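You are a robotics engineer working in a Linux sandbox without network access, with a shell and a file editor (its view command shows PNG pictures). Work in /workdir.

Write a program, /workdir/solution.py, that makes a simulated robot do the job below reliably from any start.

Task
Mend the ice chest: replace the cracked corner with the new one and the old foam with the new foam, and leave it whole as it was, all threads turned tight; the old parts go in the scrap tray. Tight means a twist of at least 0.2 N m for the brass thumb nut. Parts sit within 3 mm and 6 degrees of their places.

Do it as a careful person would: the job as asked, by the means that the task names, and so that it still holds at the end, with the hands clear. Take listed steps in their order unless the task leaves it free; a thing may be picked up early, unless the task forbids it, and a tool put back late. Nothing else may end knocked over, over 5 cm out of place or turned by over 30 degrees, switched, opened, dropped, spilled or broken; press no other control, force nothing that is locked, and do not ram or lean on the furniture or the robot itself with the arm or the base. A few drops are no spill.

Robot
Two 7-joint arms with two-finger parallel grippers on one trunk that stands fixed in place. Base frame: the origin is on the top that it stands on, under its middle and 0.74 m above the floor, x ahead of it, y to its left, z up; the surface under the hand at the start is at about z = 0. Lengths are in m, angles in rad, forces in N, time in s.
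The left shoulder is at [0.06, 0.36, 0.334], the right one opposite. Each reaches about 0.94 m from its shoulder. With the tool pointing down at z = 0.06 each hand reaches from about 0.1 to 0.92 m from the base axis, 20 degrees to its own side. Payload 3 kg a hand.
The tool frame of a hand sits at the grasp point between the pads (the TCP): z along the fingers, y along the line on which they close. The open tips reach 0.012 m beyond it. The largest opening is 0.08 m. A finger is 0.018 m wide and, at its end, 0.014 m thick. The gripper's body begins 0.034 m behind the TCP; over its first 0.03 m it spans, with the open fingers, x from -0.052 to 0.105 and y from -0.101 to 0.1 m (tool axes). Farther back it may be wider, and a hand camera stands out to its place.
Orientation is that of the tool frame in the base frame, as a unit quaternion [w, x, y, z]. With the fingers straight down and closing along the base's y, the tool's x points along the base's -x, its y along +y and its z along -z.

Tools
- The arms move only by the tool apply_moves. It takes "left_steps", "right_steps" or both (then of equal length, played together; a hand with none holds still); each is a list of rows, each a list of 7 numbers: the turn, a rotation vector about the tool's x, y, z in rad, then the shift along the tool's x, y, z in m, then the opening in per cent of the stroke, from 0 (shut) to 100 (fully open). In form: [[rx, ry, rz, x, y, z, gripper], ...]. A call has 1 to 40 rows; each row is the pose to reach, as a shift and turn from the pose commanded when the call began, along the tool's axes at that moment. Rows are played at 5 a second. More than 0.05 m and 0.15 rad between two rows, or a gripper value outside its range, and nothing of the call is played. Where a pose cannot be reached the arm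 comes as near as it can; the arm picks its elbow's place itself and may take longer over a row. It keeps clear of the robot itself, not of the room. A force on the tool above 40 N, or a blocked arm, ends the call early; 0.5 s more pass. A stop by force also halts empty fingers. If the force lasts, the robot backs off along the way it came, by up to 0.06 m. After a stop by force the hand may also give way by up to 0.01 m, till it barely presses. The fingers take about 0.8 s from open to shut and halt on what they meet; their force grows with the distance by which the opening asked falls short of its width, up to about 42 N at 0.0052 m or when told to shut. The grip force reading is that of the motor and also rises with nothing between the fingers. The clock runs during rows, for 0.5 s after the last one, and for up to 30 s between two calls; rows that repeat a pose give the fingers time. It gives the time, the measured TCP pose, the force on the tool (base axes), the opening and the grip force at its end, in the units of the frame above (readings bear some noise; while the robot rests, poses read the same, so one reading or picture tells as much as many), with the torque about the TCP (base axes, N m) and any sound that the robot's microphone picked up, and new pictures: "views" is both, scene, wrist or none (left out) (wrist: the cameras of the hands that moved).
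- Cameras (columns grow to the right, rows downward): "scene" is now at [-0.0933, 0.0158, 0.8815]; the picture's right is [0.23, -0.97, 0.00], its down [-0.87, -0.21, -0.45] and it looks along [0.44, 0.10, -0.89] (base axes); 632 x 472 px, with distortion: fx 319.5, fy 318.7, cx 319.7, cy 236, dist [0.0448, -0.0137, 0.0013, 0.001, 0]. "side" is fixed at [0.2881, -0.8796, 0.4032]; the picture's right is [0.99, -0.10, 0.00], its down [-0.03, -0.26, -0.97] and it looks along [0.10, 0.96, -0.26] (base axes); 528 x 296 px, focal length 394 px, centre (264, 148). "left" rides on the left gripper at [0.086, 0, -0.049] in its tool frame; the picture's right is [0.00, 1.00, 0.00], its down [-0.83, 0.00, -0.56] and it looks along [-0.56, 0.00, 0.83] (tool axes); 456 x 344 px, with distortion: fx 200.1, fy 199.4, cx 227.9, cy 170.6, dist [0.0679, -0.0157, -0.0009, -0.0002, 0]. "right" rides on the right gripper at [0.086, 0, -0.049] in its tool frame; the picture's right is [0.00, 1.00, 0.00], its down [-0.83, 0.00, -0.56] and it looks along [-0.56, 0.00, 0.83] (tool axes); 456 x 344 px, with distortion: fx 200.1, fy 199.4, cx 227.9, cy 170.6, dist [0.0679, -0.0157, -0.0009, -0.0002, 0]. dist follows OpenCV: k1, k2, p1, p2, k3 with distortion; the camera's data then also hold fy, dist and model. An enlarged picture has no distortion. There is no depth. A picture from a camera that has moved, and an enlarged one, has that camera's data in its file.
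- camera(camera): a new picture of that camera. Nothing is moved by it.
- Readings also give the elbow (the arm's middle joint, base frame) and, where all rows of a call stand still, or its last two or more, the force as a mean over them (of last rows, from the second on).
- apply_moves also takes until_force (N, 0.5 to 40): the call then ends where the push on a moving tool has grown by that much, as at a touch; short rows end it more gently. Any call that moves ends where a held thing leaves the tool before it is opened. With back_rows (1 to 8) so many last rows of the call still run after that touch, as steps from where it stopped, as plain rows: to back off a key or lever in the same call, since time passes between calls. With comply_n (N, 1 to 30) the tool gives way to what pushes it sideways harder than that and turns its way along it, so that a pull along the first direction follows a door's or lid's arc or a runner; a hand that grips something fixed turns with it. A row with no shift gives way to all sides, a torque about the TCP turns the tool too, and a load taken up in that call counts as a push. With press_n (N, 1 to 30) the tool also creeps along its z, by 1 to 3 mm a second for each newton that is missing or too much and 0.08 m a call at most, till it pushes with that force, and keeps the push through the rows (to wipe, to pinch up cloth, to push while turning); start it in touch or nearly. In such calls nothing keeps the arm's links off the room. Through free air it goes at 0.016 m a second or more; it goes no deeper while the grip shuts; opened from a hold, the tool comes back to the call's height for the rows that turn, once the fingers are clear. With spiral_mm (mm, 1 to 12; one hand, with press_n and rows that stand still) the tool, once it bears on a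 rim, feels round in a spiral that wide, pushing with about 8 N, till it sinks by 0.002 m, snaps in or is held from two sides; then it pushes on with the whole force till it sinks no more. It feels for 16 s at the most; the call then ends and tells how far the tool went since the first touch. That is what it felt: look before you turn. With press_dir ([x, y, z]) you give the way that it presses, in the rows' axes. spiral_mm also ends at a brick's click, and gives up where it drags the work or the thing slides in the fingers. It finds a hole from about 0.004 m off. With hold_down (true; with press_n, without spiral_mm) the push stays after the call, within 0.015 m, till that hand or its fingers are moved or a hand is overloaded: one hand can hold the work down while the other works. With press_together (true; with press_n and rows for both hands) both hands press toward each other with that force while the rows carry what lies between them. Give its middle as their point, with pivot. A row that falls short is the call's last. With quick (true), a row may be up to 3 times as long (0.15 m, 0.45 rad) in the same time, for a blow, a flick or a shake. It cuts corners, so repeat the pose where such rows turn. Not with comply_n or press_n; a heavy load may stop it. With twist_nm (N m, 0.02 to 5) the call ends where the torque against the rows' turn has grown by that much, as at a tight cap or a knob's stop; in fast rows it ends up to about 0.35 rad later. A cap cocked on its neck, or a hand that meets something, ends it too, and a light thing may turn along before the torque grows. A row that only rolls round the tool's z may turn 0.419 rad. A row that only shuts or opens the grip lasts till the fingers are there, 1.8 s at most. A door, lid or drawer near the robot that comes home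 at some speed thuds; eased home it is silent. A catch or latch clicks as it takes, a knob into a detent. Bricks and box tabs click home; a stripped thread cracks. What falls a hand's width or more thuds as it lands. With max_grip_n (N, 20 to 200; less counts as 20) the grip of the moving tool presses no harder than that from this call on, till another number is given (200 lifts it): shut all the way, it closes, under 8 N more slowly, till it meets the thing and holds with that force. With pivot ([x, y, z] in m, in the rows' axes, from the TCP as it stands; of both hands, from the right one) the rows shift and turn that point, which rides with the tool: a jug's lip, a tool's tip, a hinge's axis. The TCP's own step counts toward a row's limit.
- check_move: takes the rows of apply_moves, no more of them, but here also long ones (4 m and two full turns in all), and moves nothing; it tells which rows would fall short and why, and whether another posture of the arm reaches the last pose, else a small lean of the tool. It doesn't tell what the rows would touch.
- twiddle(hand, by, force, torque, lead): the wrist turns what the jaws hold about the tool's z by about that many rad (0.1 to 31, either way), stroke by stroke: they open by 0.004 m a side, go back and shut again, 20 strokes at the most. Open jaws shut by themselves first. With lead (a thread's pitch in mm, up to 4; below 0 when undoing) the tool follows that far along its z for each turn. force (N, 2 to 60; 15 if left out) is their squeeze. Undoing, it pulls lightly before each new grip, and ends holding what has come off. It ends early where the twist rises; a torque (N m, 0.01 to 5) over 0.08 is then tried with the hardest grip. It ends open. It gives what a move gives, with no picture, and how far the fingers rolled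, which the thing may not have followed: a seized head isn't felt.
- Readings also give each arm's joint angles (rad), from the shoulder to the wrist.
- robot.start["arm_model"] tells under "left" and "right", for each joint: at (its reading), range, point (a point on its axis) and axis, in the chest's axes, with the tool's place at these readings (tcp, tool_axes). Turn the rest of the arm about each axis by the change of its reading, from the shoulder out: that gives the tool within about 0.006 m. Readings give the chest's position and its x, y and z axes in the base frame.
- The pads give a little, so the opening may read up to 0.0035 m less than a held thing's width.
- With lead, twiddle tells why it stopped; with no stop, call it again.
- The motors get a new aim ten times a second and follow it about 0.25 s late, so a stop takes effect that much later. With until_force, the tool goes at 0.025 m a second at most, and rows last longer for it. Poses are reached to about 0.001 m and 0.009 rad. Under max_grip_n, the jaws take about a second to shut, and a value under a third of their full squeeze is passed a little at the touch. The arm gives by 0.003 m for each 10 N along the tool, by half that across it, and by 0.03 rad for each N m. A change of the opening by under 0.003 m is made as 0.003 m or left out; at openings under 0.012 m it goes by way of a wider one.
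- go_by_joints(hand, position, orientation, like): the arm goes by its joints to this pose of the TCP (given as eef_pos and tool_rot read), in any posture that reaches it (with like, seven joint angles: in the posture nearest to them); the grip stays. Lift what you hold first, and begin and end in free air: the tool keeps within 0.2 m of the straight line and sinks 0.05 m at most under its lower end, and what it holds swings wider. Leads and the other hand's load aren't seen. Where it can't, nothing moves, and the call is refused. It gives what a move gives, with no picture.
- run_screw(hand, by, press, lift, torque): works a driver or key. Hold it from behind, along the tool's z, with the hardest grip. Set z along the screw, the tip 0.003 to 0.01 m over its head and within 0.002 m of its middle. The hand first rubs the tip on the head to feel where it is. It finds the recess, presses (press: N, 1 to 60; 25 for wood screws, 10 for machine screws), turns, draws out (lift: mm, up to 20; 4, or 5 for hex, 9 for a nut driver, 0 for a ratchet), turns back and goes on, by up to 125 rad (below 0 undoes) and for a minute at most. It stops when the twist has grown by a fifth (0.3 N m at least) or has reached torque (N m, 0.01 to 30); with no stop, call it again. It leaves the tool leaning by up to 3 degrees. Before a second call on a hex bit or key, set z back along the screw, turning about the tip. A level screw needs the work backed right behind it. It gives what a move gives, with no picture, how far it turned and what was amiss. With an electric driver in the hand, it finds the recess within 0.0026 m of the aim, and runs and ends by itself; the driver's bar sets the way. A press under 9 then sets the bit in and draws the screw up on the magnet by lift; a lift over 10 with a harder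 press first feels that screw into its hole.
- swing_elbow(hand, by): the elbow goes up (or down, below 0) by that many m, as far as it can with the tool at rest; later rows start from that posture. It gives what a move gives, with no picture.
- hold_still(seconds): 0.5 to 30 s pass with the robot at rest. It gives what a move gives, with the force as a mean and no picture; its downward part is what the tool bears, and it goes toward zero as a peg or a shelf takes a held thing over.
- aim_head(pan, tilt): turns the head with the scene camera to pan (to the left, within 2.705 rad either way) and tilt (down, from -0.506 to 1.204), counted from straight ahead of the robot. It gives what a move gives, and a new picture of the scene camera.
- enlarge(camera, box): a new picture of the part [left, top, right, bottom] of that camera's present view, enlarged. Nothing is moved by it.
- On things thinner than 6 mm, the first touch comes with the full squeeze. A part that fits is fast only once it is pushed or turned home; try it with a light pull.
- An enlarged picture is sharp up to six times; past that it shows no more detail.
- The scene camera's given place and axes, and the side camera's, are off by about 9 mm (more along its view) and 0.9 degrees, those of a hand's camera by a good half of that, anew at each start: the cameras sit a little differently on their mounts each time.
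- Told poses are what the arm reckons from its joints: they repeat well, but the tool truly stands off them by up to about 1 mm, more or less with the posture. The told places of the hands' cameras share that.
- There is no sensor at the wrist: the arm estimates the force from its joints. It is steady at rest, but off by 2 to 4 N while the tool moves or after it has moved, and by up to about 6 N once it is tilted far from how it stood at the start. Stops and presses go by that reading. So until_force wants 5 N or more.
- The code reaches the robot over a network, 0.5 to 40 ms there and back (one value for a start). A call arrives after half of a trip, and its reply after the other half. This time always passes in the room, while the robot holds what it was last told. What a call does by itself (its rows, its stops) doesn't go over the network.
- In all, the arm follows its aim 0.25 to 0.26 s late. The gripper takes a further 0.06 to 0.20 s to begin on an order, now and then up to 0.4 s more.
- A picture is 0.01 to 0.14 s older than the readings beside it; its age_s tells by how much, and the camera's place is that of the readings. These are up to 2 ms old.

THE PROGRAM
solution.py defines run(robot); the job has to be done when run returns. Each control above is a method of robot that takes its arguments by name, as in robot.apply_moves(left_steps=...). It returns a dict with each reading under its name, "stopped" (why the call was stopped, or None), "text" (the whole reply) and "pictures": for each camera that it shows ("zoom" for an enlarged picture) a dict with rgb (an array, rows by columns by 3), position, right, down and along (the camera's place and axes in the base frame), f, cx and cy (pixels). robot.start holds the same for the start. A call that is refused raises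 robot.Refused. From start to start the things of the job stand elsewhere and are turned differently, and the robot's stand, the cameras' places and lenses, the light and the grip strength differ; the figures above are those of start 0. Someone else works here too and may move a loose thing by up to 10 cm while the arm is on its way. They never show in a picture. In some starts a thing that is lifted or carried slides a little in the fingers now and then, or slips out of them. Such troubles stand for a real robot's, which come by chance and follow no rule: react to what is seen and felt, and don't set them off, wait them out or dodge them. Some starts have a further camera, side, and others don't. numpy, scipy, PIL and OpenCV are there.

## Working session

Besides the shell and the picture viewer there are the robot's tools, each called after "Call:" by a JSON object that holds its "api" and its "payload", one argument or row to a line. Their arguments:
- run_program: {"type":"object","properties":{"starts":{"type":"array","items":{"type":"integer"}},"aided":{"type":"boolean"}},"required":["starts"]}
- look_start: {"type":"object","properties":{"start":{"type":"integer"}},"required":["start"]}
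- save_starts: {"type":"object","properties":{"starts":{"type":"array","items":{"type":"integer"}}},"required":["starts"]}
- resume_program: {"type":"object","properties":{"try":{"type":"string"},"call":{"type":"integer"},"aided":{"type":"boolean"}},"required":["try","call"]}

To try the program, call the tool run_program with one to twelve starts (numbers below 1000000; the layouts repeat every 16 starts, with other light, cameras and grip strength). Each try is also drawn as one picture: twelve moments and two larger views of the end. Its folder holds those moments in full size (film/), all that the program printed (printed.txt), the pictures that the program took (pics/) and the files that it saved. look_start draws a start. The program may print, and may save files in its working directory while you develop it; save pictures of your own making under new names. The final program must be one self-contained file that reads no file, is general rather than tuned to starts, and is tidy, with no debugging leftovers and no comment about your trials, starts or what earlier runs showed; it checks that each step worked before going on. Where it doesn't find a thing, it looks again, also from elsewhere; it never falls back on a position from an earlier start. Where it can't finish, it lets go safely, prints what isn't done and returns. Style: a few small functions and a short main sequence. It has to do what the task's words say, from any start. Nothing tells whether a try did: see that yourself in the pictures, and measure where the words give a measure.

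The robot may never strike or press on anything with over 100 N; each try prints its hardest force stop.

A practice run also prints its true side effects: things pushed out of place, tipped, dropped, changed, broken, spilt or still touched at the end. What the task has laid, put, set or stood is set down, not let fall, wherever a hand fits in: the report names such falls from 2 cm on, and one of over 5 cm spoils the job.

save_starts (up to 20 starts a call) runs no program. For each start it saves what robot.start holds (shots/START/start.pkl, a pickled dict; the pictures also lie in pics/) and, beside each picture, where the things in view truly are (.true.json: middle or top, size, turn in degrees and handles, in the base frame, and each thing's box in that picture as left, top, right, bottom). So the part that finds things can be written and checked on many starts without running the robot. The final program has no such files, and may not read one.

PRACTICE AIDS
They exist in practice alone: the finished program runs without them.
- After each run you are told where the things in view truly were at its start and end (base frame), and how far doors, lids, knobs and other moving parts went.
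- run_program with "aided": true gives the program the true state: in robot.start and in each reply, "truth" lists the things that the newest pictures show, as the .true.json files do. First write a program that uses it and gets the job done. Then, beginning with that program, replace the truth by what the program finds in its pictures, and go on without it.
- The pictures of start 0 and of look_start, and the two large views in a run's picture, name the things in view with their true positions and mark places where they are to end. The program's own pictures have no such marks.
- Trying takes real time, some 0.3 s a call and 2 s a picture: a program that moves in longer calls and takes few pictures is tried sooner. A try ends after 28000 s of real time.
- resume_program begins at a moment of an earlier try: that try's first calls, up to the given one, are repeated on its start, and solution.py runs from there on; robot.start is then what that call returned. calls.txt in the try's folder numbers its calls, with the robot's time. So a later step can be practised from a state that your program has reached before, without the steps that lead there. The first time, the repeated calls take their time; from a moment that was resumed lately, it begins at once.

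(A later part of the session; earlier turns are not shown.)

```bash
cd /workdir && cat src/c_vision.py src/d_hand.py
```

```text
# ---------------------------------------------------------------- seeing

SURE, CERTAIN = 0.5, 0.7  # the credit at which a match is taken, and at which no better one is sought


class View:
    """An enlarged picture, the pose of its camera, and the (shape, pose) pairs that block its sight."""

    def __init__(self, picture, correction=np.eye(4), blockers=()):
        self.rgb, self.f = picture['rgb'], picture['f']
        self.centre = np.array([picture['cx'], picture['cy']])
        self.told, self.blockers = camera_pose(picture), list(blockers)
        self.pose = self.told @ correction
        self.shade = np.log(cv2.GaussianBlur(self.rgb.astype(np.float32), (0, 0), 0.8) + 25)

    @property
    def eye(self):
        return self.pose[:3, 3]

    def pixels(self, points, pose=None):
        local = carry(inv(self.pose if pose is None else pose), points)
        return self.centre + self.f * local[..., :2] / np.maximum(local[..., 2:], 1e-3)

    def grain(self, points):
        """The size of a pixel at the points."""
        return carry(inv(self.pose), points)[..., 2] / self.f

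    def shows(self, points):
        pixels = self.pixels(points)
        seen = ((pixels > 3) & (pixels < np.array(self.rgb.shape[1::-1]) - 4)).all(1)
        for shape, pose in self.blockers:
            seen &= ~shape.hides(carry(inv(pose), points), carry(inv(pose), self.eye))
        return seen

    def flatten(self, points, height):
        """Where the lines of sight through the points meet the level plane at that height."""
        return self.eye + (points - self.eye) * (height - self.eye[2]) / (points[..., 2:] - self.eye[2])

    def plan(self, image, middle, half, cell):
        """The image as a map of the level plane through middle; rows run along y, columns along x."""
        x, y = np.meshgrid(*[np.arange(-half, half + 1) * cell] * 2)
        blur = max(0.3, 0.5 * cell / self.grain(middle))
        return sample(cv2.GaussianBlur(image, (0, 0), blur), self.pixels(middle + np.dstack([x, y, 0 * x])))


def camera_pose(picture):
    pose = shift(*picture['position'])
    pose[:3, :3] = Rotation.from_matrix(np.transpose([picture[k] for k in ('right', 'down', 'along')])).as_matrix()
    return pose


def sample(image, pixels):
    return cv2.remap(image, pixels.astype(np.float32), None, cv2.INTER_LINEAR, borderMode=cv2.BORDER_REPLICATE)


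def edge_matches(shape, pose, view, reach):
    """For each visible edge sample: its point, its normal in the picture, the pixel of the likeliest
    edge within reach, how clear that edge is (0 to 1), and the sample's length."""
    points, directions, lengths = shape.outline(pose, view)
    if len(points) < 8:
        return np.zeros((1, 3)), np.zeros((1, 2)), np.zeros((1, 2)), np.zeros(1), np.ones(1)
    placed = carry(pose, points)
    pixels = view.pixels(placed)
    along = view.pixels(carry(pose, points + 1e-4 * directions)) - pixels
    along /= np.linalg.norm(along, axis=1, keepdims=True) + 1e-9
    normals = along[:, ::-1] * (1, -1)
    span = np.clip(reach / view.grain(placed), 2, 40)
    steps = np.arange(-np.ceil(span.max()) - 2, np.ceil(span.max()) + 2.1, 0.5)
    lines = pixels[:, None] + steps[:, None] * normals[:, None]
    profile = np.mean([sample(view.shade, lines + k * along[:, None]) for k in (-2, 0, 2)], axis=0)
    steps, slope = steps[2:-2], np.linalg.norm(profile[:, 4:] - profile[:, :-4], axis=2)
    peak = (slope >= np.roll(slope, 1, 1)) & (slope >= np.roll(slope, -1, 1)) & (abs(steps) <= span[:, None])
    merit = peak * np.sqrt(slope) * np.exp(-(steps / span[:, None]) ** 2)
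    rows, best = np.arange(len(points)), merit.argmax(1).clip(1, len(steps) - 2)
    before, top, after = (slope[rows, best + k] for k in (-1, 0, 1))
    offset = steps[best] + 0.25 * np.clip((after - before) / (2 * top - before - after + 1e-9), -1, 1)
    clarity = np.clip((top - 0.02) / 0.06, 0, 1) * (merit.max(1) > 0)
    return points, normals, pixels + offset[:, None] * normals, clarity, lengths


def support(shape, pose, view):
    """The share and the length of the shape's visible outline that lies on an edge in the picture."""
    near = max(0.0008, 1.5 * view.grain(pose[:3, 3]))
    points, _, found, clarity, lengths = edge_matches(shape, pose, view, 2 * near)
    placed = carry(pose, points)
    miss = np.linalg.norm(view.pixels(placed) - found, axis=1) * view.grain(placed)
    length = lengths @ (clarity * np.exp(-(miss / near) ** 2))
    return length / lengths.sum(), length


def fit(shape, pose, views, slack, reach=0.004, axes=np.eye(3), mount=np.zeros(6)):
    """Moves the pose till the shape's edges lie on those of the views. slack tells how far it may be off,
    along and about the axes, and mount the same for the camera, whose pose is corrected in the views."""
    spread = np.concatenate([slack, mount])
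    free, first, x = spread > 0, [view.pose for view in views], np.zeros(np.count_nonzero(spread))

    def poses(values):
        step = np.zeros(12)
        step[free] = values * spread[free]
        return nudged(pose, step[:6], axes), [start @ shift(*step[6:9]) @ turn(*step[9:]) for start in first]

    def misses(values):
        moved, cameras = poses(values)
        return np.concatenate([((view.pixels(carry(moved, points), camera) - found) * normals).sum(1) * scale
                               for view, camera, (points, normals, found, scale) in zip(views, cameras, matches)]
                              + [values])

    def loss(squares):
        tame = 1 / (1 + squares)
        terms = weights * np.array([np.log1p(squares), tame, -tame ** 2])
        terms[:, -len(x):] = squares[-len(x):], np.ones(len(x)), np.zeros(len(x))
        return terms

    for span in np.geomspace(reach, 0.001, 5):
        moved, matches, weights = poses(x)[0], [], []
        for view in views:
            points, normals, found, clarity, lengths = edge_matches(shape, moved, view, span)
            grain = view.grain(carry(moved, points))
            matches.append((points, normals, found, grain / np.maximum(span / 3, 0.7 * grain)))
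            weights.append(clarity * lengths / 0.004)
        weights = np.concatenate(weights + [np.ones(len(x))])
        x = least_squares(misses, x, loss=loss, max_nfev=12).x
        for view, camera in zip(views, poses(x)[1]):
            view.pose = camera
    return poses(x)[0]


def likeness(shade, colour):
    """How like the colour each pixel is, from 0 to 1; hue counts for more than brightness."""
    miss = shade - np.log(np.array(colour, np.float32) + 25)
    brighter = miss.mean(-1)
    return np.exp(-((miss - brighter[..., None]) ** 2).sum(-1) / 0.14 ** 2 - (brighter / 0.6) ** 2)


def credit(shape, pose, view, colour):
    """From 0 to 1, how surely the view shows the shape there: by its edges, if enough of them are in sight
    and the colour just inside them is right."""
    share, length = support(shape, pose, view)
    if length == 0:
        return 0.0
    points = carry(pose, 0.85 * shape.outline(pose, view)[0] + 0.15 * shape.middle)
    tint = likeness(sample(view.shade, view.pixels(points)[None]), colour).mean()
    return share * min(1, tint / 0.2) * min(1, length / min(1.5 * shape.size.max(), 0.15))


def blobs(view, colour, width):
    """Points on the lines of sight to patches of that colour and width (in pixels), the clearest first."""
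    scale = min(1, 16 / width)
    like = cv2.resize(likeness(view.shade, colour), None, fx=scale, fy=scale, interpolation=cv2.INTER_AREA)
    merit = cv2.GaussianBlur(like, (0, 0), width * scale / 4) - cv2.GaussianBlur(like, (0, 0), width * scale * 0.8)
    rows, columns = np.nonzero((merit == cv2.dilate(merit, np.ones((15, 15)))) & (merit > 0.06))
    rays = ((np.column_stack([columns, rows]) + 0.5) / scale - view.centre) / view.f
    return carry(view.pose, np.column_stack([rays, np.ones(len(rays))]))[np.argsort(-merit[rows, columns])]


def edge_map(view, middle, half, cell):
    """A map of the edges round middle, as the cosine and sine of twice their direction."""
    image = view.plan(view.shade, middle, half, cell)
    dx, dy = (cv2.Sobel(image, cv2.CV_32F, *order, scale=0.25) for order in ((1, 0), (0, 1)))
    power = (dx * dx + dy * dy).sum(2, keepdims=True) + 0.1 ** 2
    return cv2.GaussianBlur(np.dstack([(dy * dy - dx * dx).sum(2), -2 * (dx * dy).sum(2)]) / power, (0, 0), 1)


def search(shape, rests, view, place, radius, slack, tries=6):
    """Likely poses, the best first, for the shape within radius of place and lying in one of the poses rests."""
    size = shape.size.max()
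    cell, guesses = max(size / 70, radius / 80), []
    wide, far = int(1.1 * size / cell), int(radius / cell) + 1
    height = np.mean([np.quantile(carry(rest, shape.corners)[:, 2], 0.7) for rest in rests])
    middle = np.array([place[0], place[1], height])
    edges = edge_map(view, middle, wide + far, cell)
    for rest in rests:
        pose = shift(place[0], place[1]) @ rest
        points, directions, lengths = shape.outline(pose, view)
        if len(points) < 8:
            continue
        flat = view.flatten(carry(pose, points), height)
        along = view.flatten(carry(pose, points + 1e-4 * directions), height) - flat
        angle = 2 * np.arctan2(along[:, 1], along[:, 0])
        column, row = np.clip(np.rint((flat - middle)[:, :2] / cell), -wide, wide).astype(int).T + wide
        pattern = np.zeros((2 * wide + 1, 2 * wide + 1, 2), np.float32)
        np.add.at(pattern, (row, column), lengths[:, None] * np.column_stack([np.cos(angle), np.sin(angle)]))
        _, score, _, spot = cv2.minMaxLoc(cv2.matchTemplate(edges, pattern, cv2.TM_CCORR))
        guesses.append((score / np.sqrt(lengths.sum()), shift(*(np.array(spot) - far) * cell) @ pose))
    guesses.sort(key=lambda guess: -guess[0])
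    poses = [fit(shape, guess, [view], slack, 3 * cell) for _, guess in guesses[:tries]]
    return sorted(poses, key=lambda pose: -np.prod(support(shape, pose, view)))


# ---------------------------------------------------------------- the robot

TRAVEL = 0.25  # height of the TCP at which whatever it holds passes over the chest
TOUCH = 12  # force that ends a move toward something, in N


def around(place, half):
    """The corners of a cube round a place."""
    return np.asarray(place) + half * np.array(list(itertools.product((-1, 1), repeat=3)))


def enlarged(robot, camera, lens, pose, points):
    """A picture from the camera at that pose, enlarged to the box round the points."""
    local = carry(inv(pose), points)
    rays = local[:, :2] / np.maximum(local[:, 2:], 0.02)
    bulge = 1 + lens.get('dist', [0])[0] * np.minimum((rays ** 2).sum(1, keepdims=True), 1.5)
    pixels = (lens['cx'], lens['cy']) + lens['f'] * rays * bulge
    size = np.array(lens['rgb'].shape[1::-1])
    low = np.clip(pixels.min(0), 0, size - 40)
    box = [int(edge) for edge in (*low, *np.clip(pixels.max(0), low + 40, size))]
    return robot.enlarge(camera=camera, box=box)['pictures']['zoom']


def high(pose):
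    """The pose, raised to the height for travelling."""
    return shift(z=max(TRAVEL - pose[2, 3], 0)) @ pose


def standoff(pose):
    """The pose from which the hand looks at what it will grip, or has gripped, at that pose."""
    return shift(z=0.04) @ pose @ shift(z=-0.03)


class Head:
    """The scene camera, aimed at the bench."""

    def __init__(self, robot):
        self.robot, self.correction = robot, np.eye(4)
        self.lens = robot.aim_head(pan=0.05, tilt=1.17)['pictures']['scene']

    def look(self, points, blockers):
        picture = enlarged(self.robot, 'scene', self.lens, camera_pose(self.lens) @ self.correction, points)
        return View(picture, self.correction, blockers)


class Hand:
    """One arm with its gripper and its camera."""

    def __init__(self, robot, side):
        self.robot, self.side, self.sign = robot, side, 1 if side == 'left' else -1
        self.read(robot.start)
        self.shoulder = np.array(robot.start['arm_model'][side]['point'][0][:2])
        self.opening = min(self.width, 0.08)
        self.lens = robot.start['pictures'][side]
        self.mount = inv(self.pose) @ camera_pose(self.lens)
        self.correction, self.calibrated = np.eye(4), False

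    def read(self, reply):
        """Takes in the readings of a reply, and gives the reason for its stop, if any."""
        w, x, y, z = reply[self.side + '_tool_rot']
        self.pose = shift(*reply[self.side + '_eef_pos']) @ turn(*Rotation.from_quat([x, y, z, w]).as_rotvec())
        self.width = reply[self.side + '_grip_width']
        return reply.get('stopped') or ''

    def polar(self, pose):
        """A tool pose as distance and bearing from the shoulder, height, and the wrist's roll off its middle."""
        x, y = pose[:2, 3] - self.shoulder
        roll = heading(pose @ DOWN) - np.arctan2(y, x) + self.sign * np.pi / 4
        return np.array([np.hypot(x, y), np.arctan2(y, x), pose[2, 3], (roll + np.pi) % (2 * np.pi) - np.pi])

    def upright(self, reach, bearing, height, roll):
        """The tool pose, fingers down, that has these polar values."""
        x, y = self.shoulder + reach * np.array([np.cos(bearing), np.sin(bearing)])
        return shift(x, y, height) @ turn(z=bearing + roll - self.sign * np.pi / 4) @ DOWN

    def over(self, place, height, roll):
        """The upright tool pose over a place, or as near to it as the arm comes with ease."""
        reach, bearing, _, _ = self.polar(shift(*place) @ DOWN)
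        return self.upright(np.clip(reach, 0.34, 0.72), bearing, height, roll)

    def strain(self, pose):
        """How awkward a tool pose is for this arm; infinite if it is plainly out of reach."""
        tilt, roll, wrist = lean(pose @ DOWN), self.polar(pose)[3], self.polar(pose @ shift(z=-0.21))[0]
        return 2 * tilt + (roll / 2.6) ** 4 if tilt < 1.1 and abs(roll) < 2.7 and 0.27 < wrist < 0.8 else np.inf

    def path(self, goals, step, angle):
        """Poses from the present one through the goals, round the shoulder and within the wrist's range."""
        poses = [self.pose]
        for goal in goals:
            a, b = self.polar(poses[-1]), self.polar(goal)
            lean_a, lean_b = (rotvec(inv(self.upright(*p)) @ pose) for p, pose in ((a, poses[-1]), (b, goal)))
            span = np.linalg.norm((b - a)[:3] * (1, max(a[0], b[0]), 1))
            swing = abs(b[1] + b[3] - a[1] - a[3]) + np.linalg.norm(lean_b - lean_a)
            count = int(max(span / step, swing / angle)) + 1
            poses += [self.upright(*(a + (b - a) * s)) @ turn(*(lean_a + (lean_b - lean_a) * s))
                      for s in np.arange(1, count + 1) / count]
        return poses[1:]

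    def rows(self, poses):
        """The poses as rows from the present one, with turns that run on past half a circle."""
        rows = [[0.0] * 7]
        for pose in poses:
            step = inv(self.pose) @ pose
            short = rotvec(step)
            long = short * (1 - 2 * np.pi / max(np.linalg.norm(short), 1e-6))
            swing = min(short, long, key=lambda vector: np.linalg.norm(vector - rows[-1][:3]))
            rows.append([*swing.tolist(), *step[:3, 3].tolist(), self.opening / 0.0008])
        return {self.side + '_steps': rows[1:]}

    def reaches(self, *goals):
        try:
            return 'fall short' not in self.robot.check_move(**self.rows(self.path(goals, 0.2, 0.6)))['text']
        except self.robot.Refused:
            return False

    def go(self, *goals, step=0.04, **limits):
        """Moves through the goals, and tells whether it got to the last one without a stop."""
        poses = self.path(goals, step, 0.13) + [goals[-1]]
        return not any(self.read(self.robot.apply_moves(**self.rows(poses[first:first + 20]), **limits))
                       for first in range(0, len(poses), 20))

    def travel(self, goal):
        """Goes up, across and down to the goal."""
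        return self.go(high(self.pose), high(goal), goal)

    def swing(self, bearing):
        """Takes the arm high and round its shoulder to that bearing, with the elbow upright."""
        self.go(high(self.pose))
        now = self.polar(self.pose)[1]
        for angle in np.linspace(now, bearing, int(abs(bearing - now) / 1.2) + 2):
            pose = self.upright(0.52 if abs(angle) > 2 else 0.4, angle, 0.45, 0)
            self.read(self.robot.go_by_joints(
                hand=self.side, position=pose[:3, 3].tolist(),
                orientation=np.roll(Rotation.from_matrix(pose[:3, :3]).as_quat(), 1).tolist(),
                like=[float(-self.sign * angle), -0.3, 0, 2.2, 0, 1.2, -0.8]))

    @property
    def stowed(self):
        return abs(self.polar(self.pose)[1]) > 2.2

    def jaws(self, opening):
        self.opening = opening
        self.read(self.robot.apply_moves(**self.rows([self.pose])))

    def twiddle(self, **how):
        return self.read(self.robot.twiddle(hand=self.side, **how))

    def look(self, points, blockers):
        picture = enlarged(self.robot, self.side, self.lens, self.pose @ self.mount, points)
        self.pose = camera_pose(picture) @ inv(self.mount)
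        fingers = [(FINGER, self.pose @ half @ shift(y=self.width / 2)) for half in turns(2)]
        return View(picture, self.correction, blockers + fingers)
```

```bash
cd /workdir && cat src/e_job.py
```

```text
# ---------------------------------------------------------------- things

FLAT = (0.01, 0.01, 0, 0, 0, 0.1)  # how far off the pose of a thing on a known level may be
LOOSE = (0.01, 0.01, 0.0015, 0.015, 0.015, 0.1)  # the same for a part that may not lie quite as expected
IN_HAND = (0.004, 0.0005, 0.004, 0.01, 0.15, 0.01)  # the same for a part between the pads, in the tool's axes
BENCH_TOP = [(x, y, 0) for x in (0.03, 0.62) for y in (-0.45, 0.55)]


def all_round(height, radii):
    """Grips on both pairs of a part's sides, from every direction round the line on which the pads close."""
    return [quarter @ shift(radii[0] * np.sin(a), 0, height + (radii[1] + 0.012 * abs(np.sin(a))) * np.cos(a))
            @ turn(y=a) @ DOWN
            for quarter in turns(4) for a in np.arange(24) * np.pi / 12]


class Thing:
    """Something on the bench: how it looks, how it may lie, and its pose as last seen."""

    def __init__(self, name, shape, colour, rests=(np.eye(4),), slack=FLAT):
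        self.name, self.shape, self.colour, self.rests, self.slack = name, shape, colour, rests, slack
        self.pose = None


class Part(Thing):
    """A thing that is carried: its width between the pads, the openings round it and on it, and its grips."""

    def __init__(self, name, shape, colour, attitudes, width, opening, squeeze, grips):
        super().__init__(name, shape, colour, [shape.resting(attitude) for attitude in attitudes], LOOSE)
        self.width, self.opening, self.squeeze, self.grips = width, opening, squeeze, grips
        self.screwed = False


def nut():
    return Part('thumb nut', NUT, (150, 110, 40), [np.eye(4)], 0.024, 0.036, 0,
                [twelfth @ shift(z=0.0135) @ DOWN for twelfth in turns(12)])


def bar():
    return Part('clamp bar', BAR, (170, 160, 150), [np.eye(4)], 0.016, 0.027, 0,
                [half @ shift(x, 0, 0.0135) @ DOWN for half in turns(2) for x in (-0.028, 0.028)])


def foam(name, colour):
    return Part(name, FOAM, colour, [np.eye(4), turn(x=np.pi / 2)], 0.04, 0.056, 0.033,
                all_round(0.028, (0.013, 0.0212)))


def corner(name, colour):
    attitudes = [np.eye(4), turn(-0.267, -0.267), turn(x=np.pi / 2), turn(y=np.pi / 2), turn(x=np.pi)]
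    part = Part(name, CORNER, colour, attitudes, 0.049, 0.063, 0, all_round(0.0125, (0.017, 0.0065)))
    part.rests.append(shift(z=0.013) @ part.rests[0])  # on a post of the stand
    return part


class Place:
    """Where a part is to go: poses in the frame of a base, the offsets by which it gets there, and how
    near (m, rad) it has to end."""

    def __init__(self, base, seats, entry=((0, 0, 0.025),), near=(0.02, np.pi), threaded=False):
        self.base, self.seats, self.entry, self.near, self.threaded = base, seats, entry, near, threaded

    def goals(self):
        return [(np.eye(4) if self.base is None else self.base.pose) @ seat for seat in self.seats]


# ---------------------------------------------------------------- finding

class Scene:
    """The robot's hands and head, and what it knows of the bench."""

    def __init__(self, robot):
        self.left, self.right, self.head = Hand(robot, 'left'), Hand(robot, 'right'), Head(robot)
        self.chest = Thing('ice chest', CHEST, (190, 180, 165))
        self.tray, self.stand = Thing('scrap tray', TRAY, (140, 62, 50)), Thing('stand', STAND, (52, 52, 48))
        self.nuts, self.bar = [nut(), nut()], bar()
        self.old_corner, self.new_corner = corner('cracked corner', (165, 145, 100)), corner('new corner', (205, 195, 180))
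        self.old_foam, self.new_foam = foam('old foam', (110, 80, 45)), foam('new foam', (220, 190, 105))
        self.parts = [*self.nuts, self.bar, self.old_corner, self.old_foam, self.new_foam, self.new_corner]
        self.chest.pose = np.eye(4)
        for part, seat in zip(self.parts, [*NUT_SEATS, BAR_SEAT, CORNER_SEAT, FOAM_SEAT]):
            part.pose, part.screwed = seat, part in self.nuts

    def riders(self):
        """The parts that lie on the chest or sit in it."""
        return [part for part in self.parts if part.pose is not None and part.pose[2, 3] > 0.1]

    def others(self, thing):
        """The (shape, pose) pairs of all things whose place is known, but for this one."""
        own = [thing] + self.riders() * (thing is self.chest)
        return [(other.shape, other.pose) for other in [self.chest, self.tray, self.stand, *self.parts]
                if other not in own and other.pose is not None]

    def model(self, thing):
        """The shape to look for; that of the chest includes its riders."""
        if thing is not self.chest:
            return thing.shape
        return joined([(CHEST, np.eye(4))] + [(part.shape, inv(thing.pose) @ part.pose) for part in self.riders()])

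    def note(self, thing, pose):
        for part in self.riders() * (thing is self.chest):
            part.pose = pose @ inv(thing.pose) @ part.pose
        thing.pose = pose

    def confirm(self, thing, view):
        """Corrects the thing's pose if the view shows it about where it should be, and tells whether it does."""
        shape = self.model(thing)
        pose = fit(shape, thing.pose, [view], thing.slack, 0.006)
        if credit(shape, pose, view, thing.colour) < SURE:
            return False
        self.note(thing, pose)
        return True

    def spot(self, thing, camera, region, hint=None):
        """Searches the region for the thing: round the hint, and wherever its colour shows."""
        shape, others = self.model(thing), self.others(thing)
        wide = camera.look(region, others)
        rays = blobs(wide, thing.colour, np.median(shape.size) / wide.grain(np.mean(region, axis=0)))[:5]
        best, size = (SURE, None), shape.size.max()
        for ray, radius in [(hint, 0.11)] * (hint is not None) + [(ray, 0.02 + size / 6) for ray in rays]:
            on_deck = thing in self.parts and CHEST.gap(carry(inv(self.chest.pose), wide.flatten(ray[None], DECK))) < 0
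            level = DECK if on_deck else 0
            place = wide.flatten(ray, level + 0.7 * shape.size[2])
            view = camera.look(around(place, radius + size / 2), others)
            rests = [shift(z=level) @ yaw @ rest for rest in thing.rests for yaw in turns(48)]
            for pose in search(shape, rests, view, place, radius, thing.slack):
                if not any(kind is shape and distance(pose, other) < 0.015 for kind, other in others):
                    best = max(best, (credit(shape, pose, view, thing.colour), pose), key=lambda entry: entry[0])
            if best[0] > CERTAIN:
                break
        if best[1] is not None:
            self.note(thing, best[1])
        return best[1] is not None

    def peer(self, thing, place, hint=None):
        """Searches round a place with the camera of a hand, from the side away from the chest."""
        hand = self.bring_out(self.right if self.left.stowed else self.left)
        poses = [hand.over(place, 0.33, roll) for roll in (0, -1.2, 1.2, -2.4, 2.4)]
        poses.sort(key=lambda pose: -np.linalg.norm(((pose @ hand.mount) - self.chest.pose)[:2, 3]))
        pose = next((pose for pose in poses if hand.reaches(high(hand.pose), pose)), None)
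        return pose is not None and hand.travel(pose) and self.spot(thing, hand, around(place, 0.16), hint)

    def find(self, thing, last=None):
        """Looks for the thing round its last place, then with the head, then with a hand all over the bench."""
        if last is not None and self.peer(thing, last, last):
            return
        self.stow(self.left, self.right)
        places = [np.array([x, y, 0]) for x in (0.5, 0.25) for y in (0.3, 0.05, -0.2)]
        if not self.spot(thing, self.head, BENCH_TOP) and not any(self.peer(thing, place) for place in places):
            raise Trouble(f'the {thing.name} cannot be found')

    def calibrate(self, hand):
        """Finds how the hand's camera sits on its mount, and where the chest is, from views all round."""
        shape, views = self.model(self.chest), []
        for height, roll in ((0.34, -1.8), (TRAVEL, -1.8), (TRAVEL, 0), (TRAVEL, 1.8)):
            middle = (self.chest.pose @ BAR_SEAT)[:3, 3]
            pose = hand.over(middle, height, roll)
            if hand.reaches(pose) and hand.go(pose):
                views.append(hand.look(around(middle, 0.07 if views else 0.12), self.others(self.chest)))
                if len(views) == 1:
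                    rests = [turn(z=heading(self.chest.pose) + yaw) for yaw in (-0.06, 0, 0.06)]
                    self.note(self.chest, search(shape, rests, views[0], self.chest.pose[:3, 3], 0.06, FLAT)[0])
        for reach in (0.012, 0.003) * (len(views) > 2):
            self.note(self.chest, fit(shape, self.chest.pose, views, FLAT, reach, mount=[0.005] * 3 + [0.01] * 3))
        if len(views) > 2 and np.mean([support(shape, self.chest.pose, view)[0] for view in views]) > SURE:
            hand.correction, hand.calibrated = inv(views[0].told) @ views[0].pose, True

    def stow(self, *hands):
        for hand in hands:
            if not hand.stowed:
                hand.swing(2.4 * hand.sign)

    def bring_out(self, hand):
        """Makes this the working hand, with the other out of its way."""
        self.stow(self.left if hand is self.right else self.right)
        if hand.stowed:
            hand.swing(-0.8 * hand.sign)
        return hand

    def survey(self):
        """Finds everything with the head, then the chest exactly with the right hand."""
        self.find(self.chest)
        fixtures = [self.tray, self.stand, self.new_foam, self.new_corner]
        for thing in fixtures:
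            self.spot(thing, self.head, BENCH_TOP)
        rough = self.chest.pose
        self.calibrate(self.bring_out(self.right))
        if not self.right.calibrated:
            raise Trouble('the chest cannot be made out from near by')
        error, eye = shift(*(self.chest.pose - rough)[:3, 3]), camera_pose(self.head.lens)
        self.head.correction = inv(eye) @ error @ eye
        for thing in fixtures:
            if thing.pose is not None:
                thing.pose = error @ thing.pose
            elif thing is not self.stand:
                self.find(thing)


# ---------------------------------------------------------------- planning

def obstacles(scene, part):
    return scene.others(part) + [(BENCH, np.eye(4)), (HANDLES, scene.chest.pose), (LEAFLET, shift(*scene.tray.pose[:2, 3]))]


def hand_fits(scene, hand, part, pose, grip):
    """Whether the open hand has room round the part at that pose, and on its way in."""
    solids = obstacles(scene, part) + [(part.shape, pose)]
    x, y, _ = carry(inv(pose @ grip), [*hand.shoulder, pose[2, 3]])
    limbs = [(PALM, np.eye(4)), (WRIST, turn(z=np.arctan2(y, x)))]
    limbs += [(FINGER, half @ shift(y=part.opening / 2)) for half in turns(2)]
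    return not any(limb.meets(shape, inv(pose @ grip @ shift(z=back) @ offset) @ where)
                   for back in (0, -0.03) for limb, offset in limbs for shape, where in solids)


def plan(scene, part, place, hands):
    """The easiest (hand, grip, seat) by which the part gets to the place, or None."""
    goals = place.goals()
    for hand in hands:
        takes = [(hand.strain(part.pose @ grip), grip) for grip in part.grips]
        takes = [(strain, grip) for strain, grip in takes if strain < np.inf and hand_fits(scene, hand, part, part.pose, grip)]
        ways = [(strain + hand.strain(goal @ grip) + 3 * lean(goal), grip, goal, seat)
                for strain, grip in takes for goal, seat in zip(goals, place.seats)]
        barred = []
        for strain, grip, goal, seat in sorted(ways, key=lambda way: way[0])[:300]:
            if strain == np.inf or any(grip is other for other in barred) or not hand_fits(scene, hand, part, goal, grip):
                continue
            scene.bring_out(hand)
            source, target = part.pose @ grip, goal @ grip
            there = [high(hand.pose), high(standoff(source)), source @ shift(z=-0.03), source, high(source)]
            if hand.reaches(*there, high(target), target):
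                return hand, grip, seat
            barred += [grip] * (not hand.reaches(*there))
    return None


def free_bench(scene, part):
    """A place on the open bench, in reach of both hands, where a part can be gripped anew."""
    spots = np.array([(x, y, 0.0) for x in np.arange(0.15, 0.56, 0.03) for y in np.arange(-0.2, 0.3, 0.03)])
    room = [shape.gap(carry(inv(pose), spots)) - 0.04 * (shape is CHEST)
            for shape, pose in obstacles(scene, part) if shape is not BENCH]
    room += [np.linalg.norm(spots[:, :2] - hand.shoulder, axis=1) - 0.24 for hand in (scene.left, scene.right)]
    room += [spots[:, 0] - 0.1, np.full(len(spots), 0.08)]
    best = spots[np.argsort(0.05 * np.linalg.norm(spots, axis=1) - np.min(room, axis=0))[:3]]
    return Place(None, [shift(x, y) @ yaw @ rest for x, y, _ in best for yaw in turns(8) for rest in part.rests[:5]])


# ---------------------------------------------------------------- handling

def look_at(scene, hand, thing, pose=None):
    middle = carry(thing.pose if pose is None else pose, thing.shape.middle)
    return hand.look(around(middle, thing.shape.size.max() / 2 + 0.012), scene.others(thing))


def recover(scene, part, last):
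    """Finds a part again that is not where it should be, after making sure of the chest."""
    part.pose = None
    if last[2] > 0.1:
        before = scene.chest.pose
        scene.find(scene.chest, before[:3, 3] + (0, 0, DECK))
        last = carry(scene.chest.pose @ inv(before), last)
    scene.find(part, last)


def unscrew(hand, part):
    for _ in range(8):
        if 'come off' in hand.twiddle(by=-31, force=40, lead=-1):
            part.screwed = False
            return
    raise Trouble(f'a {part.name} does not come off')


def tighten(hand, part):
    for _ in range(6):
        if hand.twiddle(by=31, force=40, lead=1, torque=0.35):
            part.screwed = True
            return


def take(scene, hand, part, grip):
    """Grips the part and frees it. Fails, with the part's pose brought up to date, if it was not as planned."""
    planned = part.pose
    hand.opening = part.opening
    hand.travel(standoff(planned @ grip))
    if not scene.confirm(part, look_at(scene, hand, part)):
        recover(scene, part, carry(planned, part.shape.middle))
        return False
    if distance(part.pose, planned) > 0.004 and not hand_fits(scene, hand, part, part.pose, grip):
        return False
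    hand.go(part.pose @ grip @ shift(z=-0.03))
    if hand.go(part.pose @ grip, step=0.005, until_force=TOUCH):
        hand.jaws(part.squeeze)
        if abs(hand.width - (part.squeeze or part.width)) < 0.004:
            if part.screwed:
                unscrew(hand, part)
            return True
        hand.jaws(part.opening)
    hand.go(hand.pose @ shift(z=-0.03))
    return False


def grip_seen(scene, hand, part, grip):
    """The grip as the hand's camera shows it, or None if the part has left the fingers."""
    if hand.width < (part.squeeze or part.width) - 0.004:
        return None
    view = look_at(scene, hand, part, hand.pose @ inv(grip))
    squash = np.diag([1, hand.width / part.width if part.squeeze else 1, 1, 1])
    pose = fit(part.shape, hand.pose @ squash @ inv(grip), [view], IN_HAND, 0.006, hand.pose[:3, :3])
    if credit(part.shape, pose, view, part.colour) < SURE:
        return None
    return inv(pose @ grip @ inv(squash) @ inv(grip)) @ hand.pose


def put(scene, hand, part, grip, place, seat):
    """Carries the part in the hand to a seat of the place and lets go; tells whether it lies there."""
    def goal(offset=(0, 0, 0)):
        return (np.eye(4) if place.base is None else place.base.pose) @ shift(*offset) @ seat

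    part.pose = None
    hover = goal(place.entry[0]) @ grip
    for target in (shift(z=0.035) @ hand.pose, high(hand.pose), high(hover), hover):
        if not hand.go(target) and grip_seen(scene, hand, part, grip) is None:
            break
    grip = grip_seen(scene, hand, part, grip) if grip is not None else None
    if grip is None:
        hand.jaws(part.opening)
        recover(scene, part, hand.pose[:3, 3])
        return False
    if place.base is not None:
        held = [(part.shape, hand.pose @ inv(grip))]
        view = hand.look(around(goal()[:3, 3], 0.08 if place.base is scene.chest else 0.14), scene.others(place.base) + held)
        if not scene.confirm(place.base, view):
            scene.find(place.base, carry(place.base.pose, place.base.shape.middle))
            hand.travel(goal(place.entry[0]) @ grip)
    for offset in (*place.entry, (0, 0, -0.0005)):
        if not hand.go(goal(offset) @ grip, step=0.005, until_force=TOUCH):
            break
    part.pose = hand.pose @ inv(grip)
    if place.threaded:
        tighten(hand, part)
        part.pose = goal() @ shift(z=-THREAD)
    hand.jaws(part.opening)
    hand.go(hand.pose @ shift(z=-0.03), standoff(hand.pose))
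    if not scene.confirm(part, look_at(scene, hand, part)):
        recover(scene, part, carry(part.pose, part.shape.middle))
    return True


def move(scene, part, place):
    """Brings the part to the place, by way of the open bench if no one grip serves both ends."""
    for _ in range(8):
        way, stop = plan(scene, part, place, [scene.right]), place
        if way is None:
            stop = free_bench(scene, part)
            way = plan(scene, part, stop, [scene.right, scene.left])
        if way is None:
            raise Trouble(f'no hand gets at the {part.name}')
        hand, grip, seat = way
        if not hand.calibrated:
            scene.calibrate(hand)
        if take(scene, hand, part, grip) and put(scene, hand, part, grip, stop, seat) and stop is place:
            return
    raise Trouble(f'the {part.name} does not get to its place')


THREAD = 0.006


def run(robot):
    scene = Scene(robot)
    chest, tray = scene.chest, scene.tray
    scene.survey()
    for nut_, y in zip(scene.nuts, (-0.03, 0.03)):
        move(scene, nut_, Place(chest, [shift(0.005, y, DECK) @ yaw for yaw in turns(12)]))
    move(scene, scene.bar, Place(chest, [shift(-0.045, 0, DECK) @ turn(z=a) for a in (np.pi / 2, -np.pi / 2)]))
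    for part, x in ((scene.old_corner, 0.04), (scene.old_foam, -0.055)):
        move(scene, part, Place(tray, [shift(x, 0, 0.004) @ yaw @ part.rests[0] for yaw in turns(8)], [(0, 0, 0.04)]))
    move(scene, scene.new_foam, Place(chest, [FOAM_SEAT @ q for q in turns(4)], [(0.002, -0.002, 0.045), (0.002, -0.002, 0.013), (0, 0, 0.013)]))
    move(scene, scene.new_corner, Place(chest, [CORNER_SEAT], [(0.003, -0.003, 0.052), (0.003, -0.003, 0.023), (0, 0, 0.023)]))
    move(scene, scene.bar, Place(chest, [BAR_SEAT @ h for h in turns(2)], [(0, 0, 0.03), (0, 0, 0.02)]))
    for nut_, seat in zip(scene.nuts, NUT_SEATS):
        move(scene, nut_, Place(chest, [seat @ shift(z=THREAD) @ yaw for yaw in turns(12)], [(0, 0, 0.02), (0, 0, 0.005)], threaded=True))
    scene.right.go(high(scene.right.pose))
```

```bash
cd /workdir && cat dev/mk.sh dev/debug.py dev/lg.sh dev/tools.py /tmp/pl.py; ls runs shots | head -80
```

```text
#!/bin/bash
# mk.sh [extra dev files]: build solution.py with the debug wrapper;  mk.sh final: the clean file
cd /workdir
cat src/a_* src/b_* src/c_* src/d_* src/e_* > dev/core.py
if [ "$1" = final ]; then cp dev/core.py solution.py; else cat dev/core.py dev/debug.py "$@" > solution.py; fi
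python -c "import ast;ast.parse(open('solution.py').read())"


# ================================================================ DEV ONLY
import pickle, time, traceback, os
from PIL import Image
np.set_printoptions(precision=4, suppress=True, linewidth=200)
_log = None; _n = [0]; _t = [0.0]; _scene = [None]
def P(*a):
    global _log
    if _log is None: _log = open('log.txt', 'w')
    print(f'[{_t[0]:6.1f}]', *a, file=_log, flush=True)
def fmt(T):
    return 'None' if T is None else f"({T[0,3]*1000:.1f},{T[1,3]*1000:.1f},{T[2,3]*1000:.1f}) yaw {np.degrees(heading(T)):.1f} lean {np.degrees(lean(T)):.1f}"
def _overlay(view, shape, pose, text):
    im = view.rgb.copy()
    for u, v in view.pixels(carry(pose, shape.outline(pose, view)[0])): cv2.circle(im, (int(round(u)), int(round(v))), 0, (255, 0, 0), -1)
    cv2.putText(im, text, (4, 14), 0, 0.45, (0, 255, 255), 1); return im
_names = {id(v): k for k, v in list(globals().items()) if isinstance(v, Shape)}
_credit = credit
def credit(shape, pose, view, colour):
    c = _credit(shape, pose, view, colour); share, length = support(shape, pose, view)
    if getattr(view, 'best', -1) < c:
        if not hasattr(view, 'best'): _n[0] += 1; view.n = _n[0]
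        view.best = c; name = _names.get(id(shape), 'WHOLE'); tint = 0; col = ''
        if length:
            px = sample(view.shade, view.pixels(carry(pose, 0.85 * shape.outline(pose, view)[0] + 0.15 * shape.middle))[None])
            tint = likeness(px, colour).mean(); col = (np.exp(np.median(px[0], 0)) - 25).astype(int)
        P(f'   v{view.n} {name} credit {c:.2f} share {share:.2f} len {length:.3f} tint {tint:.2f} {col} {fmt(pose)}')
        Image.fromarray(_overlay(view, shape, pose, f'v{view.n} {name} {c:.2f} t={_t[0]:.0f}')).save(f'v{view.n:03d}.jpg', quality=88)
        pickle.dump(dict(rgb=view.rgb, f=view.f, centre=view.centre, pose=view.pose, told=view.told, fit=pose, shape=name, colour=colour,
                         blockers=[(_names.get(id(s)), p) for s, p in view.blockers]), open(f'v{view.n:03d}.pkl', 'wb'))
    return c
def _trace(owner, name, before=None, after=None):
    f = getattr(owner, name) if owner else globals()[name]
    def g(*a, **k):
        if before: P(name, before(*a, **k))
        r = f(*a, **k)
        if after: P(name, '->', after(r, *a, **k))
        return r
    if owner: setattr(owner, name, g)
    else: globals()[name] = g
_trace(None, 'move', lambda s, p, *a: f'==== {p.name} from {fmt(p.pose)}')
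_trace(None, 'plan', None, lambda r, s, p, pl, h: 'none' if r is None else f'{r[0].side} src {fmt(p.pose @ r[1] @ DOWN)} roll {r[0].polar(p.pose @ r[1])[3]:.1f} seat {fmt(r[2])}')
_trace(None, 'take', None, lambda r, s, h, p, g: f'{r} width {h.width} at {fmt(h.pose @ DOWN)}')
_trace(None, 'put', None, lambda r, s, h, p, *a: f'{r} {fmt(p.pose)} | in chest {fmt(inv(s.chest.pose) @ p.pose)}')
_trace(None, 'grip_seen', None, lambda r, s, h, p, g: f'width {h.width} ' + ('GONE' if r is None else f'slid {((inv(r) @ g) @ inv(g))[:3,3] * 1000 - inv(g)[:3,3] * 1000} turn {np.degrees(rotvec(inv(r) @ g))}'))
_trace(None, 'recover', lambda s, p, last: f'!!!! {p.name} {last}')
_trace(Scene, 'spot', None, lambda r, s, t, c, *a: f'{r} {t.name} {getattr(c, "side", "head")} {fmt(t.pose)}')
_trace(Scene, 'calibrate', None, lambda r, s, h: f'{h.side} {h.calibrated} {h.correction[:3,3] * 1000} chest {fmt(s.chest.pose)}')
class _Spy:
    def __init__(self, robot): self._r = robot; self.calls = 0
    def __getattr__(self, name):
        f = getattr(self._r, name)
        if not callable(f) or name == 'Refused': return f
        def g(**k):
            self.calls += 1
            try: r = f(**k)
            except self._r.Refused as e: P('   REFUSED', name, str(e)[:200]); raise
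            _t[0] = r.get('t', _t[0]) or _t[0]
            side = k.get('hand') or ('left' if 'left_steps' in k else 'right')
            if name == 'check_move':
                if 'fall short' in r['text']: P('   check', r['text'][:170])
            elif name == 'twiddle': P(f'   #{self.calls} twiddle', {a: r[a] for a in r if a in ('stopped', 'fingers rolled', 'strokes') or a.startswith(side) and a.split('_', 1)[1] in ('eef_pos', 'wrist_force', 'torque', 'grip_width')}, r['text'][-200:] if r['stopped'] else '')
            elif r.get('stopped') or 'until_force' in k or 'short' in r['text'] or 'sound' in r['text']:
                P(f'   #{self.calls}', name, 'STOP ' + r['stopped'] if r.get('stopped') else '', r.get(side + '_eef_pos'), r.get(side + '_wrist_force'), [l for l in r['text'].split('\n') if 'short' in l or 'sound' in l])
            return r
        return g
_run = run
def run(robot):
    try: (globals().get('dev_run') or _run)(_Spy(robot))
    except Exception: P(traceback.format_exc()); print(traceback.format_exc()[-400:])
    P('END')
#!/bin/bash
# lg.sh RUN_START [from-time] [to-time]: the log without the routine lines
awk -v a=${2:-0} -v b=${3:-1e9} '/^\[/{t=substr($0,2,6)+0; if(t>=a&&t<=b) print}' /workdir/runs/$1/log.txt | grep -v -E 'apply_moves  \[.*\[\]$' | sed -E "s/stopped in row/row/; s/; the commanded pose[^[]*/ /; s/right_//g; s/the force on the tool changed by as much as was asked/FORCE/; s/'//g" | cut -c1-${W:-190}
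import pickle, json, glob, numpy as np, cv2, time
from PIL import Image
np.set_printoptions(precision=4, suppress=True, linewidth=200)
def load(f): return pickle.load(open(f,'rb'))
def loadpic(base):
    p=json.load(open(base+'.json')); p={k:(np.array(v) if isinstance(v,list) else v) for k,v in p.items()}
    p['rgb']=np.array(Image.open(base+'.png').convert('RGB')); return p
def overlay(view, items, scale=1.5, text=''):
    im=cv2.resize(view.rgb,None,fx=scale,fy=scale,interpolation=cv2.INTER_CUBIC)
    for k,(shape,pose) in enumerate(items):
        pts=shape.outline(pose,view)[0]
        for u,v in (view.pixels(pts@pose[:3,:3].T+pose[:3,3])+0.5)*scale-0.5:
            cv2.circle(im,(int(round(u)),int(round(v))),1 if scale>1.2 else 0,[(255,0,0),(0,0,255),(0,255,0)][k%3],-1)
    if text: cv2.putText(im,text,(4,16),0,0.5,(0,255,255),1)
    return im
def sheet(ims, cols, out='/tmp/a.png', scale=1):
    h=max(i.shape[0] for i in ims); w=max(i.shape[1] for i in ims); rows=(len(ims)+cols-1)//cols
    W=np.zeros((h*rows,w*cols,3),np.uint8)
    for j,i in enumerate(ims): W[(j//cols)*h:(j//cols)*h+i.shape[0],(j%cols)*w:(j%cols)*w+i.shape[1]]=i
    if scale!=1: W=cv2.resize(W,None,fx=scale,fy=scale,interpolation=cv2.INTER_AREA)
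    Image.fromarray(W).save(out)
def fmt(T):
    return f"{T[:3,3]} yaw={np.degrees(np.arctan2(T[1,0]-T[0,1],T[0,0]+T[1,1])):.2f} tilt={np.degrees(np.arccos(np.clip(T[2,2],-1,1))):.1f}"
import sys; sys.path.insert(0,'/workdir/dev')
from tools import *
from core import *
import core
class Fake:
    Refused=KeyError
    def __init__(s,st): s.start=st
    def aim_head(s,**k): return s.start
Hand.reaches=lambda *a: True
Scene.bring_out=lambda s,h: h
for L in range(16):
    st=load(f'/workdir/shots/{L}/start.pkl'); sc=Scene(Fake(st))
    tr=json.load(open(glob.glob(f'/workdir/shots/{L}/pics/*scene.true.json')[0])); tr=tr if isinstance(tr,list) else tr.get('things',tr); d={t['name']:t for t in tr}
    T=lambda n: shift(*d[n]['centre'][:2])@turn(z=np.radians(d[n]['yaw']))
    sc.note(sc.chest,T('ice chest')@shift(y=0.0035)); sc.tray.pose=T('scrap tray'); sc.new_foam.pose=T('new foam')
    sc.new_corner.pose=T('new corner')@sc.new_corner.rests[5 if d['new corner']['centre'][2]>0.03 else 1]
    sy=sc.new_corner.pose[1,3]-0.05 if d['new corner']['centre'][2]>0.03 else {0:-0.12,1:-0.235,4:-0.135,7:-0.2,8:-0.235,10:-0.105,12:-0.135,13:-0.235,14:-0.235,15:-0.24}[L]
    sc.stand.pose=shift(0.33,sy)@turn(z=np.pi/2); o=f'{L:2d}'; t0=time.time()
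    def mv(part,place):
        global o
        o+=f' |{part.name[-6:]}'
        for k in range(3):
            way,stop=plan(sc,part,place,[sc.right]),place
            if way is None: stop=free_bench(sc,part); way=plan(sc,part,stop,[sc.right,sc.left])
            if way is None: o+=' FAIL'; return
            h,g,seat=way; goal=(np.eye(4) if stop.base is None else stop.base.pose)@seat
            o+=f' {h.side[0].upper()}{np.degrees(lean(part.pose@g@DOWN)):.0f}'+('' if stop is place else f'>({goal[0,3]:.2f},{goal[1,3]:.2f})')
            part.pose=goal
            if stop is place: return
    chest,tray=sc.chest,sc.tray
    for n,y in zip(sc.nuts,(-.03,.03)): mv(n,Place(chest,[shift(0.005,y,DECK)@a for a in turns(12)]))
    mv(sc.bar,Place(chest,[shift(-0.045,0,DECK)@turn(z=a) for a in (np.pi/2,-np.pi/2)]))
    for part,x in ((sc.old_corner,0.04),(sc.old_foam,-0.055)): mv(part,Place(tray,[shift(x,0,0.004)@yaw@part.rests[0] for yaw in turns(8)]))
    mv(sc.new_foam,Place(chest,[FOAM_SEAT@q for q in turns(4)])); mv(sc.new_corner,Place(chest,[CORNER_SEAT])); mv(sc.bar,Place(chest,[BAR_SEAT@h for h in turns(2)]))
    for n,s in zip(sc.nuts,NUT_SEATS): mv(n,Place(chest,[s@shift(z=.006)@a for a in turns(12)]))
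    print(o,f'{time.time()-t0:.0f}s')
runs:
002_start0
003_start0
004_start0
005_start0
005_start2
007_start100
007_start101
007_start102
007_start103
007_start104
007_start106
007_start108
007_start109
007_start110
007_start111
007_start112
007_start113
008_start1
008_start10
008_start13
008_start15
008_start4
008_start8
009_start160
009_start161
009_start162
009_start167
010_start160
010_start161
010_start162
010_start167

shots:
0
1
10
100
101
102
103
104
105
106
107
108
109
11
110
111
112
113
114
115
116
117
118
119
12
13
14
15
2
3
4
5
6
7
8
9
```

```bash
cd /workdir && ls runs/010_start161 | grep -v '^v' ; ls runs/010_start161/film; cat runs/010_start161/calls.txt | head -20; cat start0/pics/000_scene.json | head -c 1500
```

```text
calls.txt
film
film.png
log.txt
pics
printed.txt
solution.py
00_0s.png
01_12s.png
02_23s.png
03_40s.png
04_135s.png
05_257s.png
06_428s.png
07_501s.png
08_589s.png
09_696s.png
10_772s.png
11_879s.png
1 1.0 s aim_head
2 2.0 s apply_moves
3 4.1 s go_by_joints
4 6.3 s go_by_joints
5 8.7 s go_by_joints
6 10.8 s go_by_joints
7 11.7 s apply_moves
8 13.8 s go_by_joints
9 15.9 s go_by_joints
10 18.1 s go_by_joints
11 20.9 s go_by_joints
12 21.0 s enlarge
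13 21.1 s enlarge
14 22.1 s enlarge
15 23.2 s enlarge
16 23.3 s enlarge
17 24.2 s enlarge
18 24.3 s enlarge
19 25.1 s enlarge
20 25.9 s enlarge
{"position": [-0.0933, 0.0158, 0.8815], "right": [0.2303, -0.9731, 0.0], "down": [-0.869, -0.2056, -0.4501], "along": [0.438, 0.1037, -0.893], "f": 319.5, "cx": 319.7, "cy": 236.0, "fy": 318.7, "dist": [0.0448, -0.0137, 0.0013, 0.001, 0], "model": "radial", "age_s": 0.029}
```

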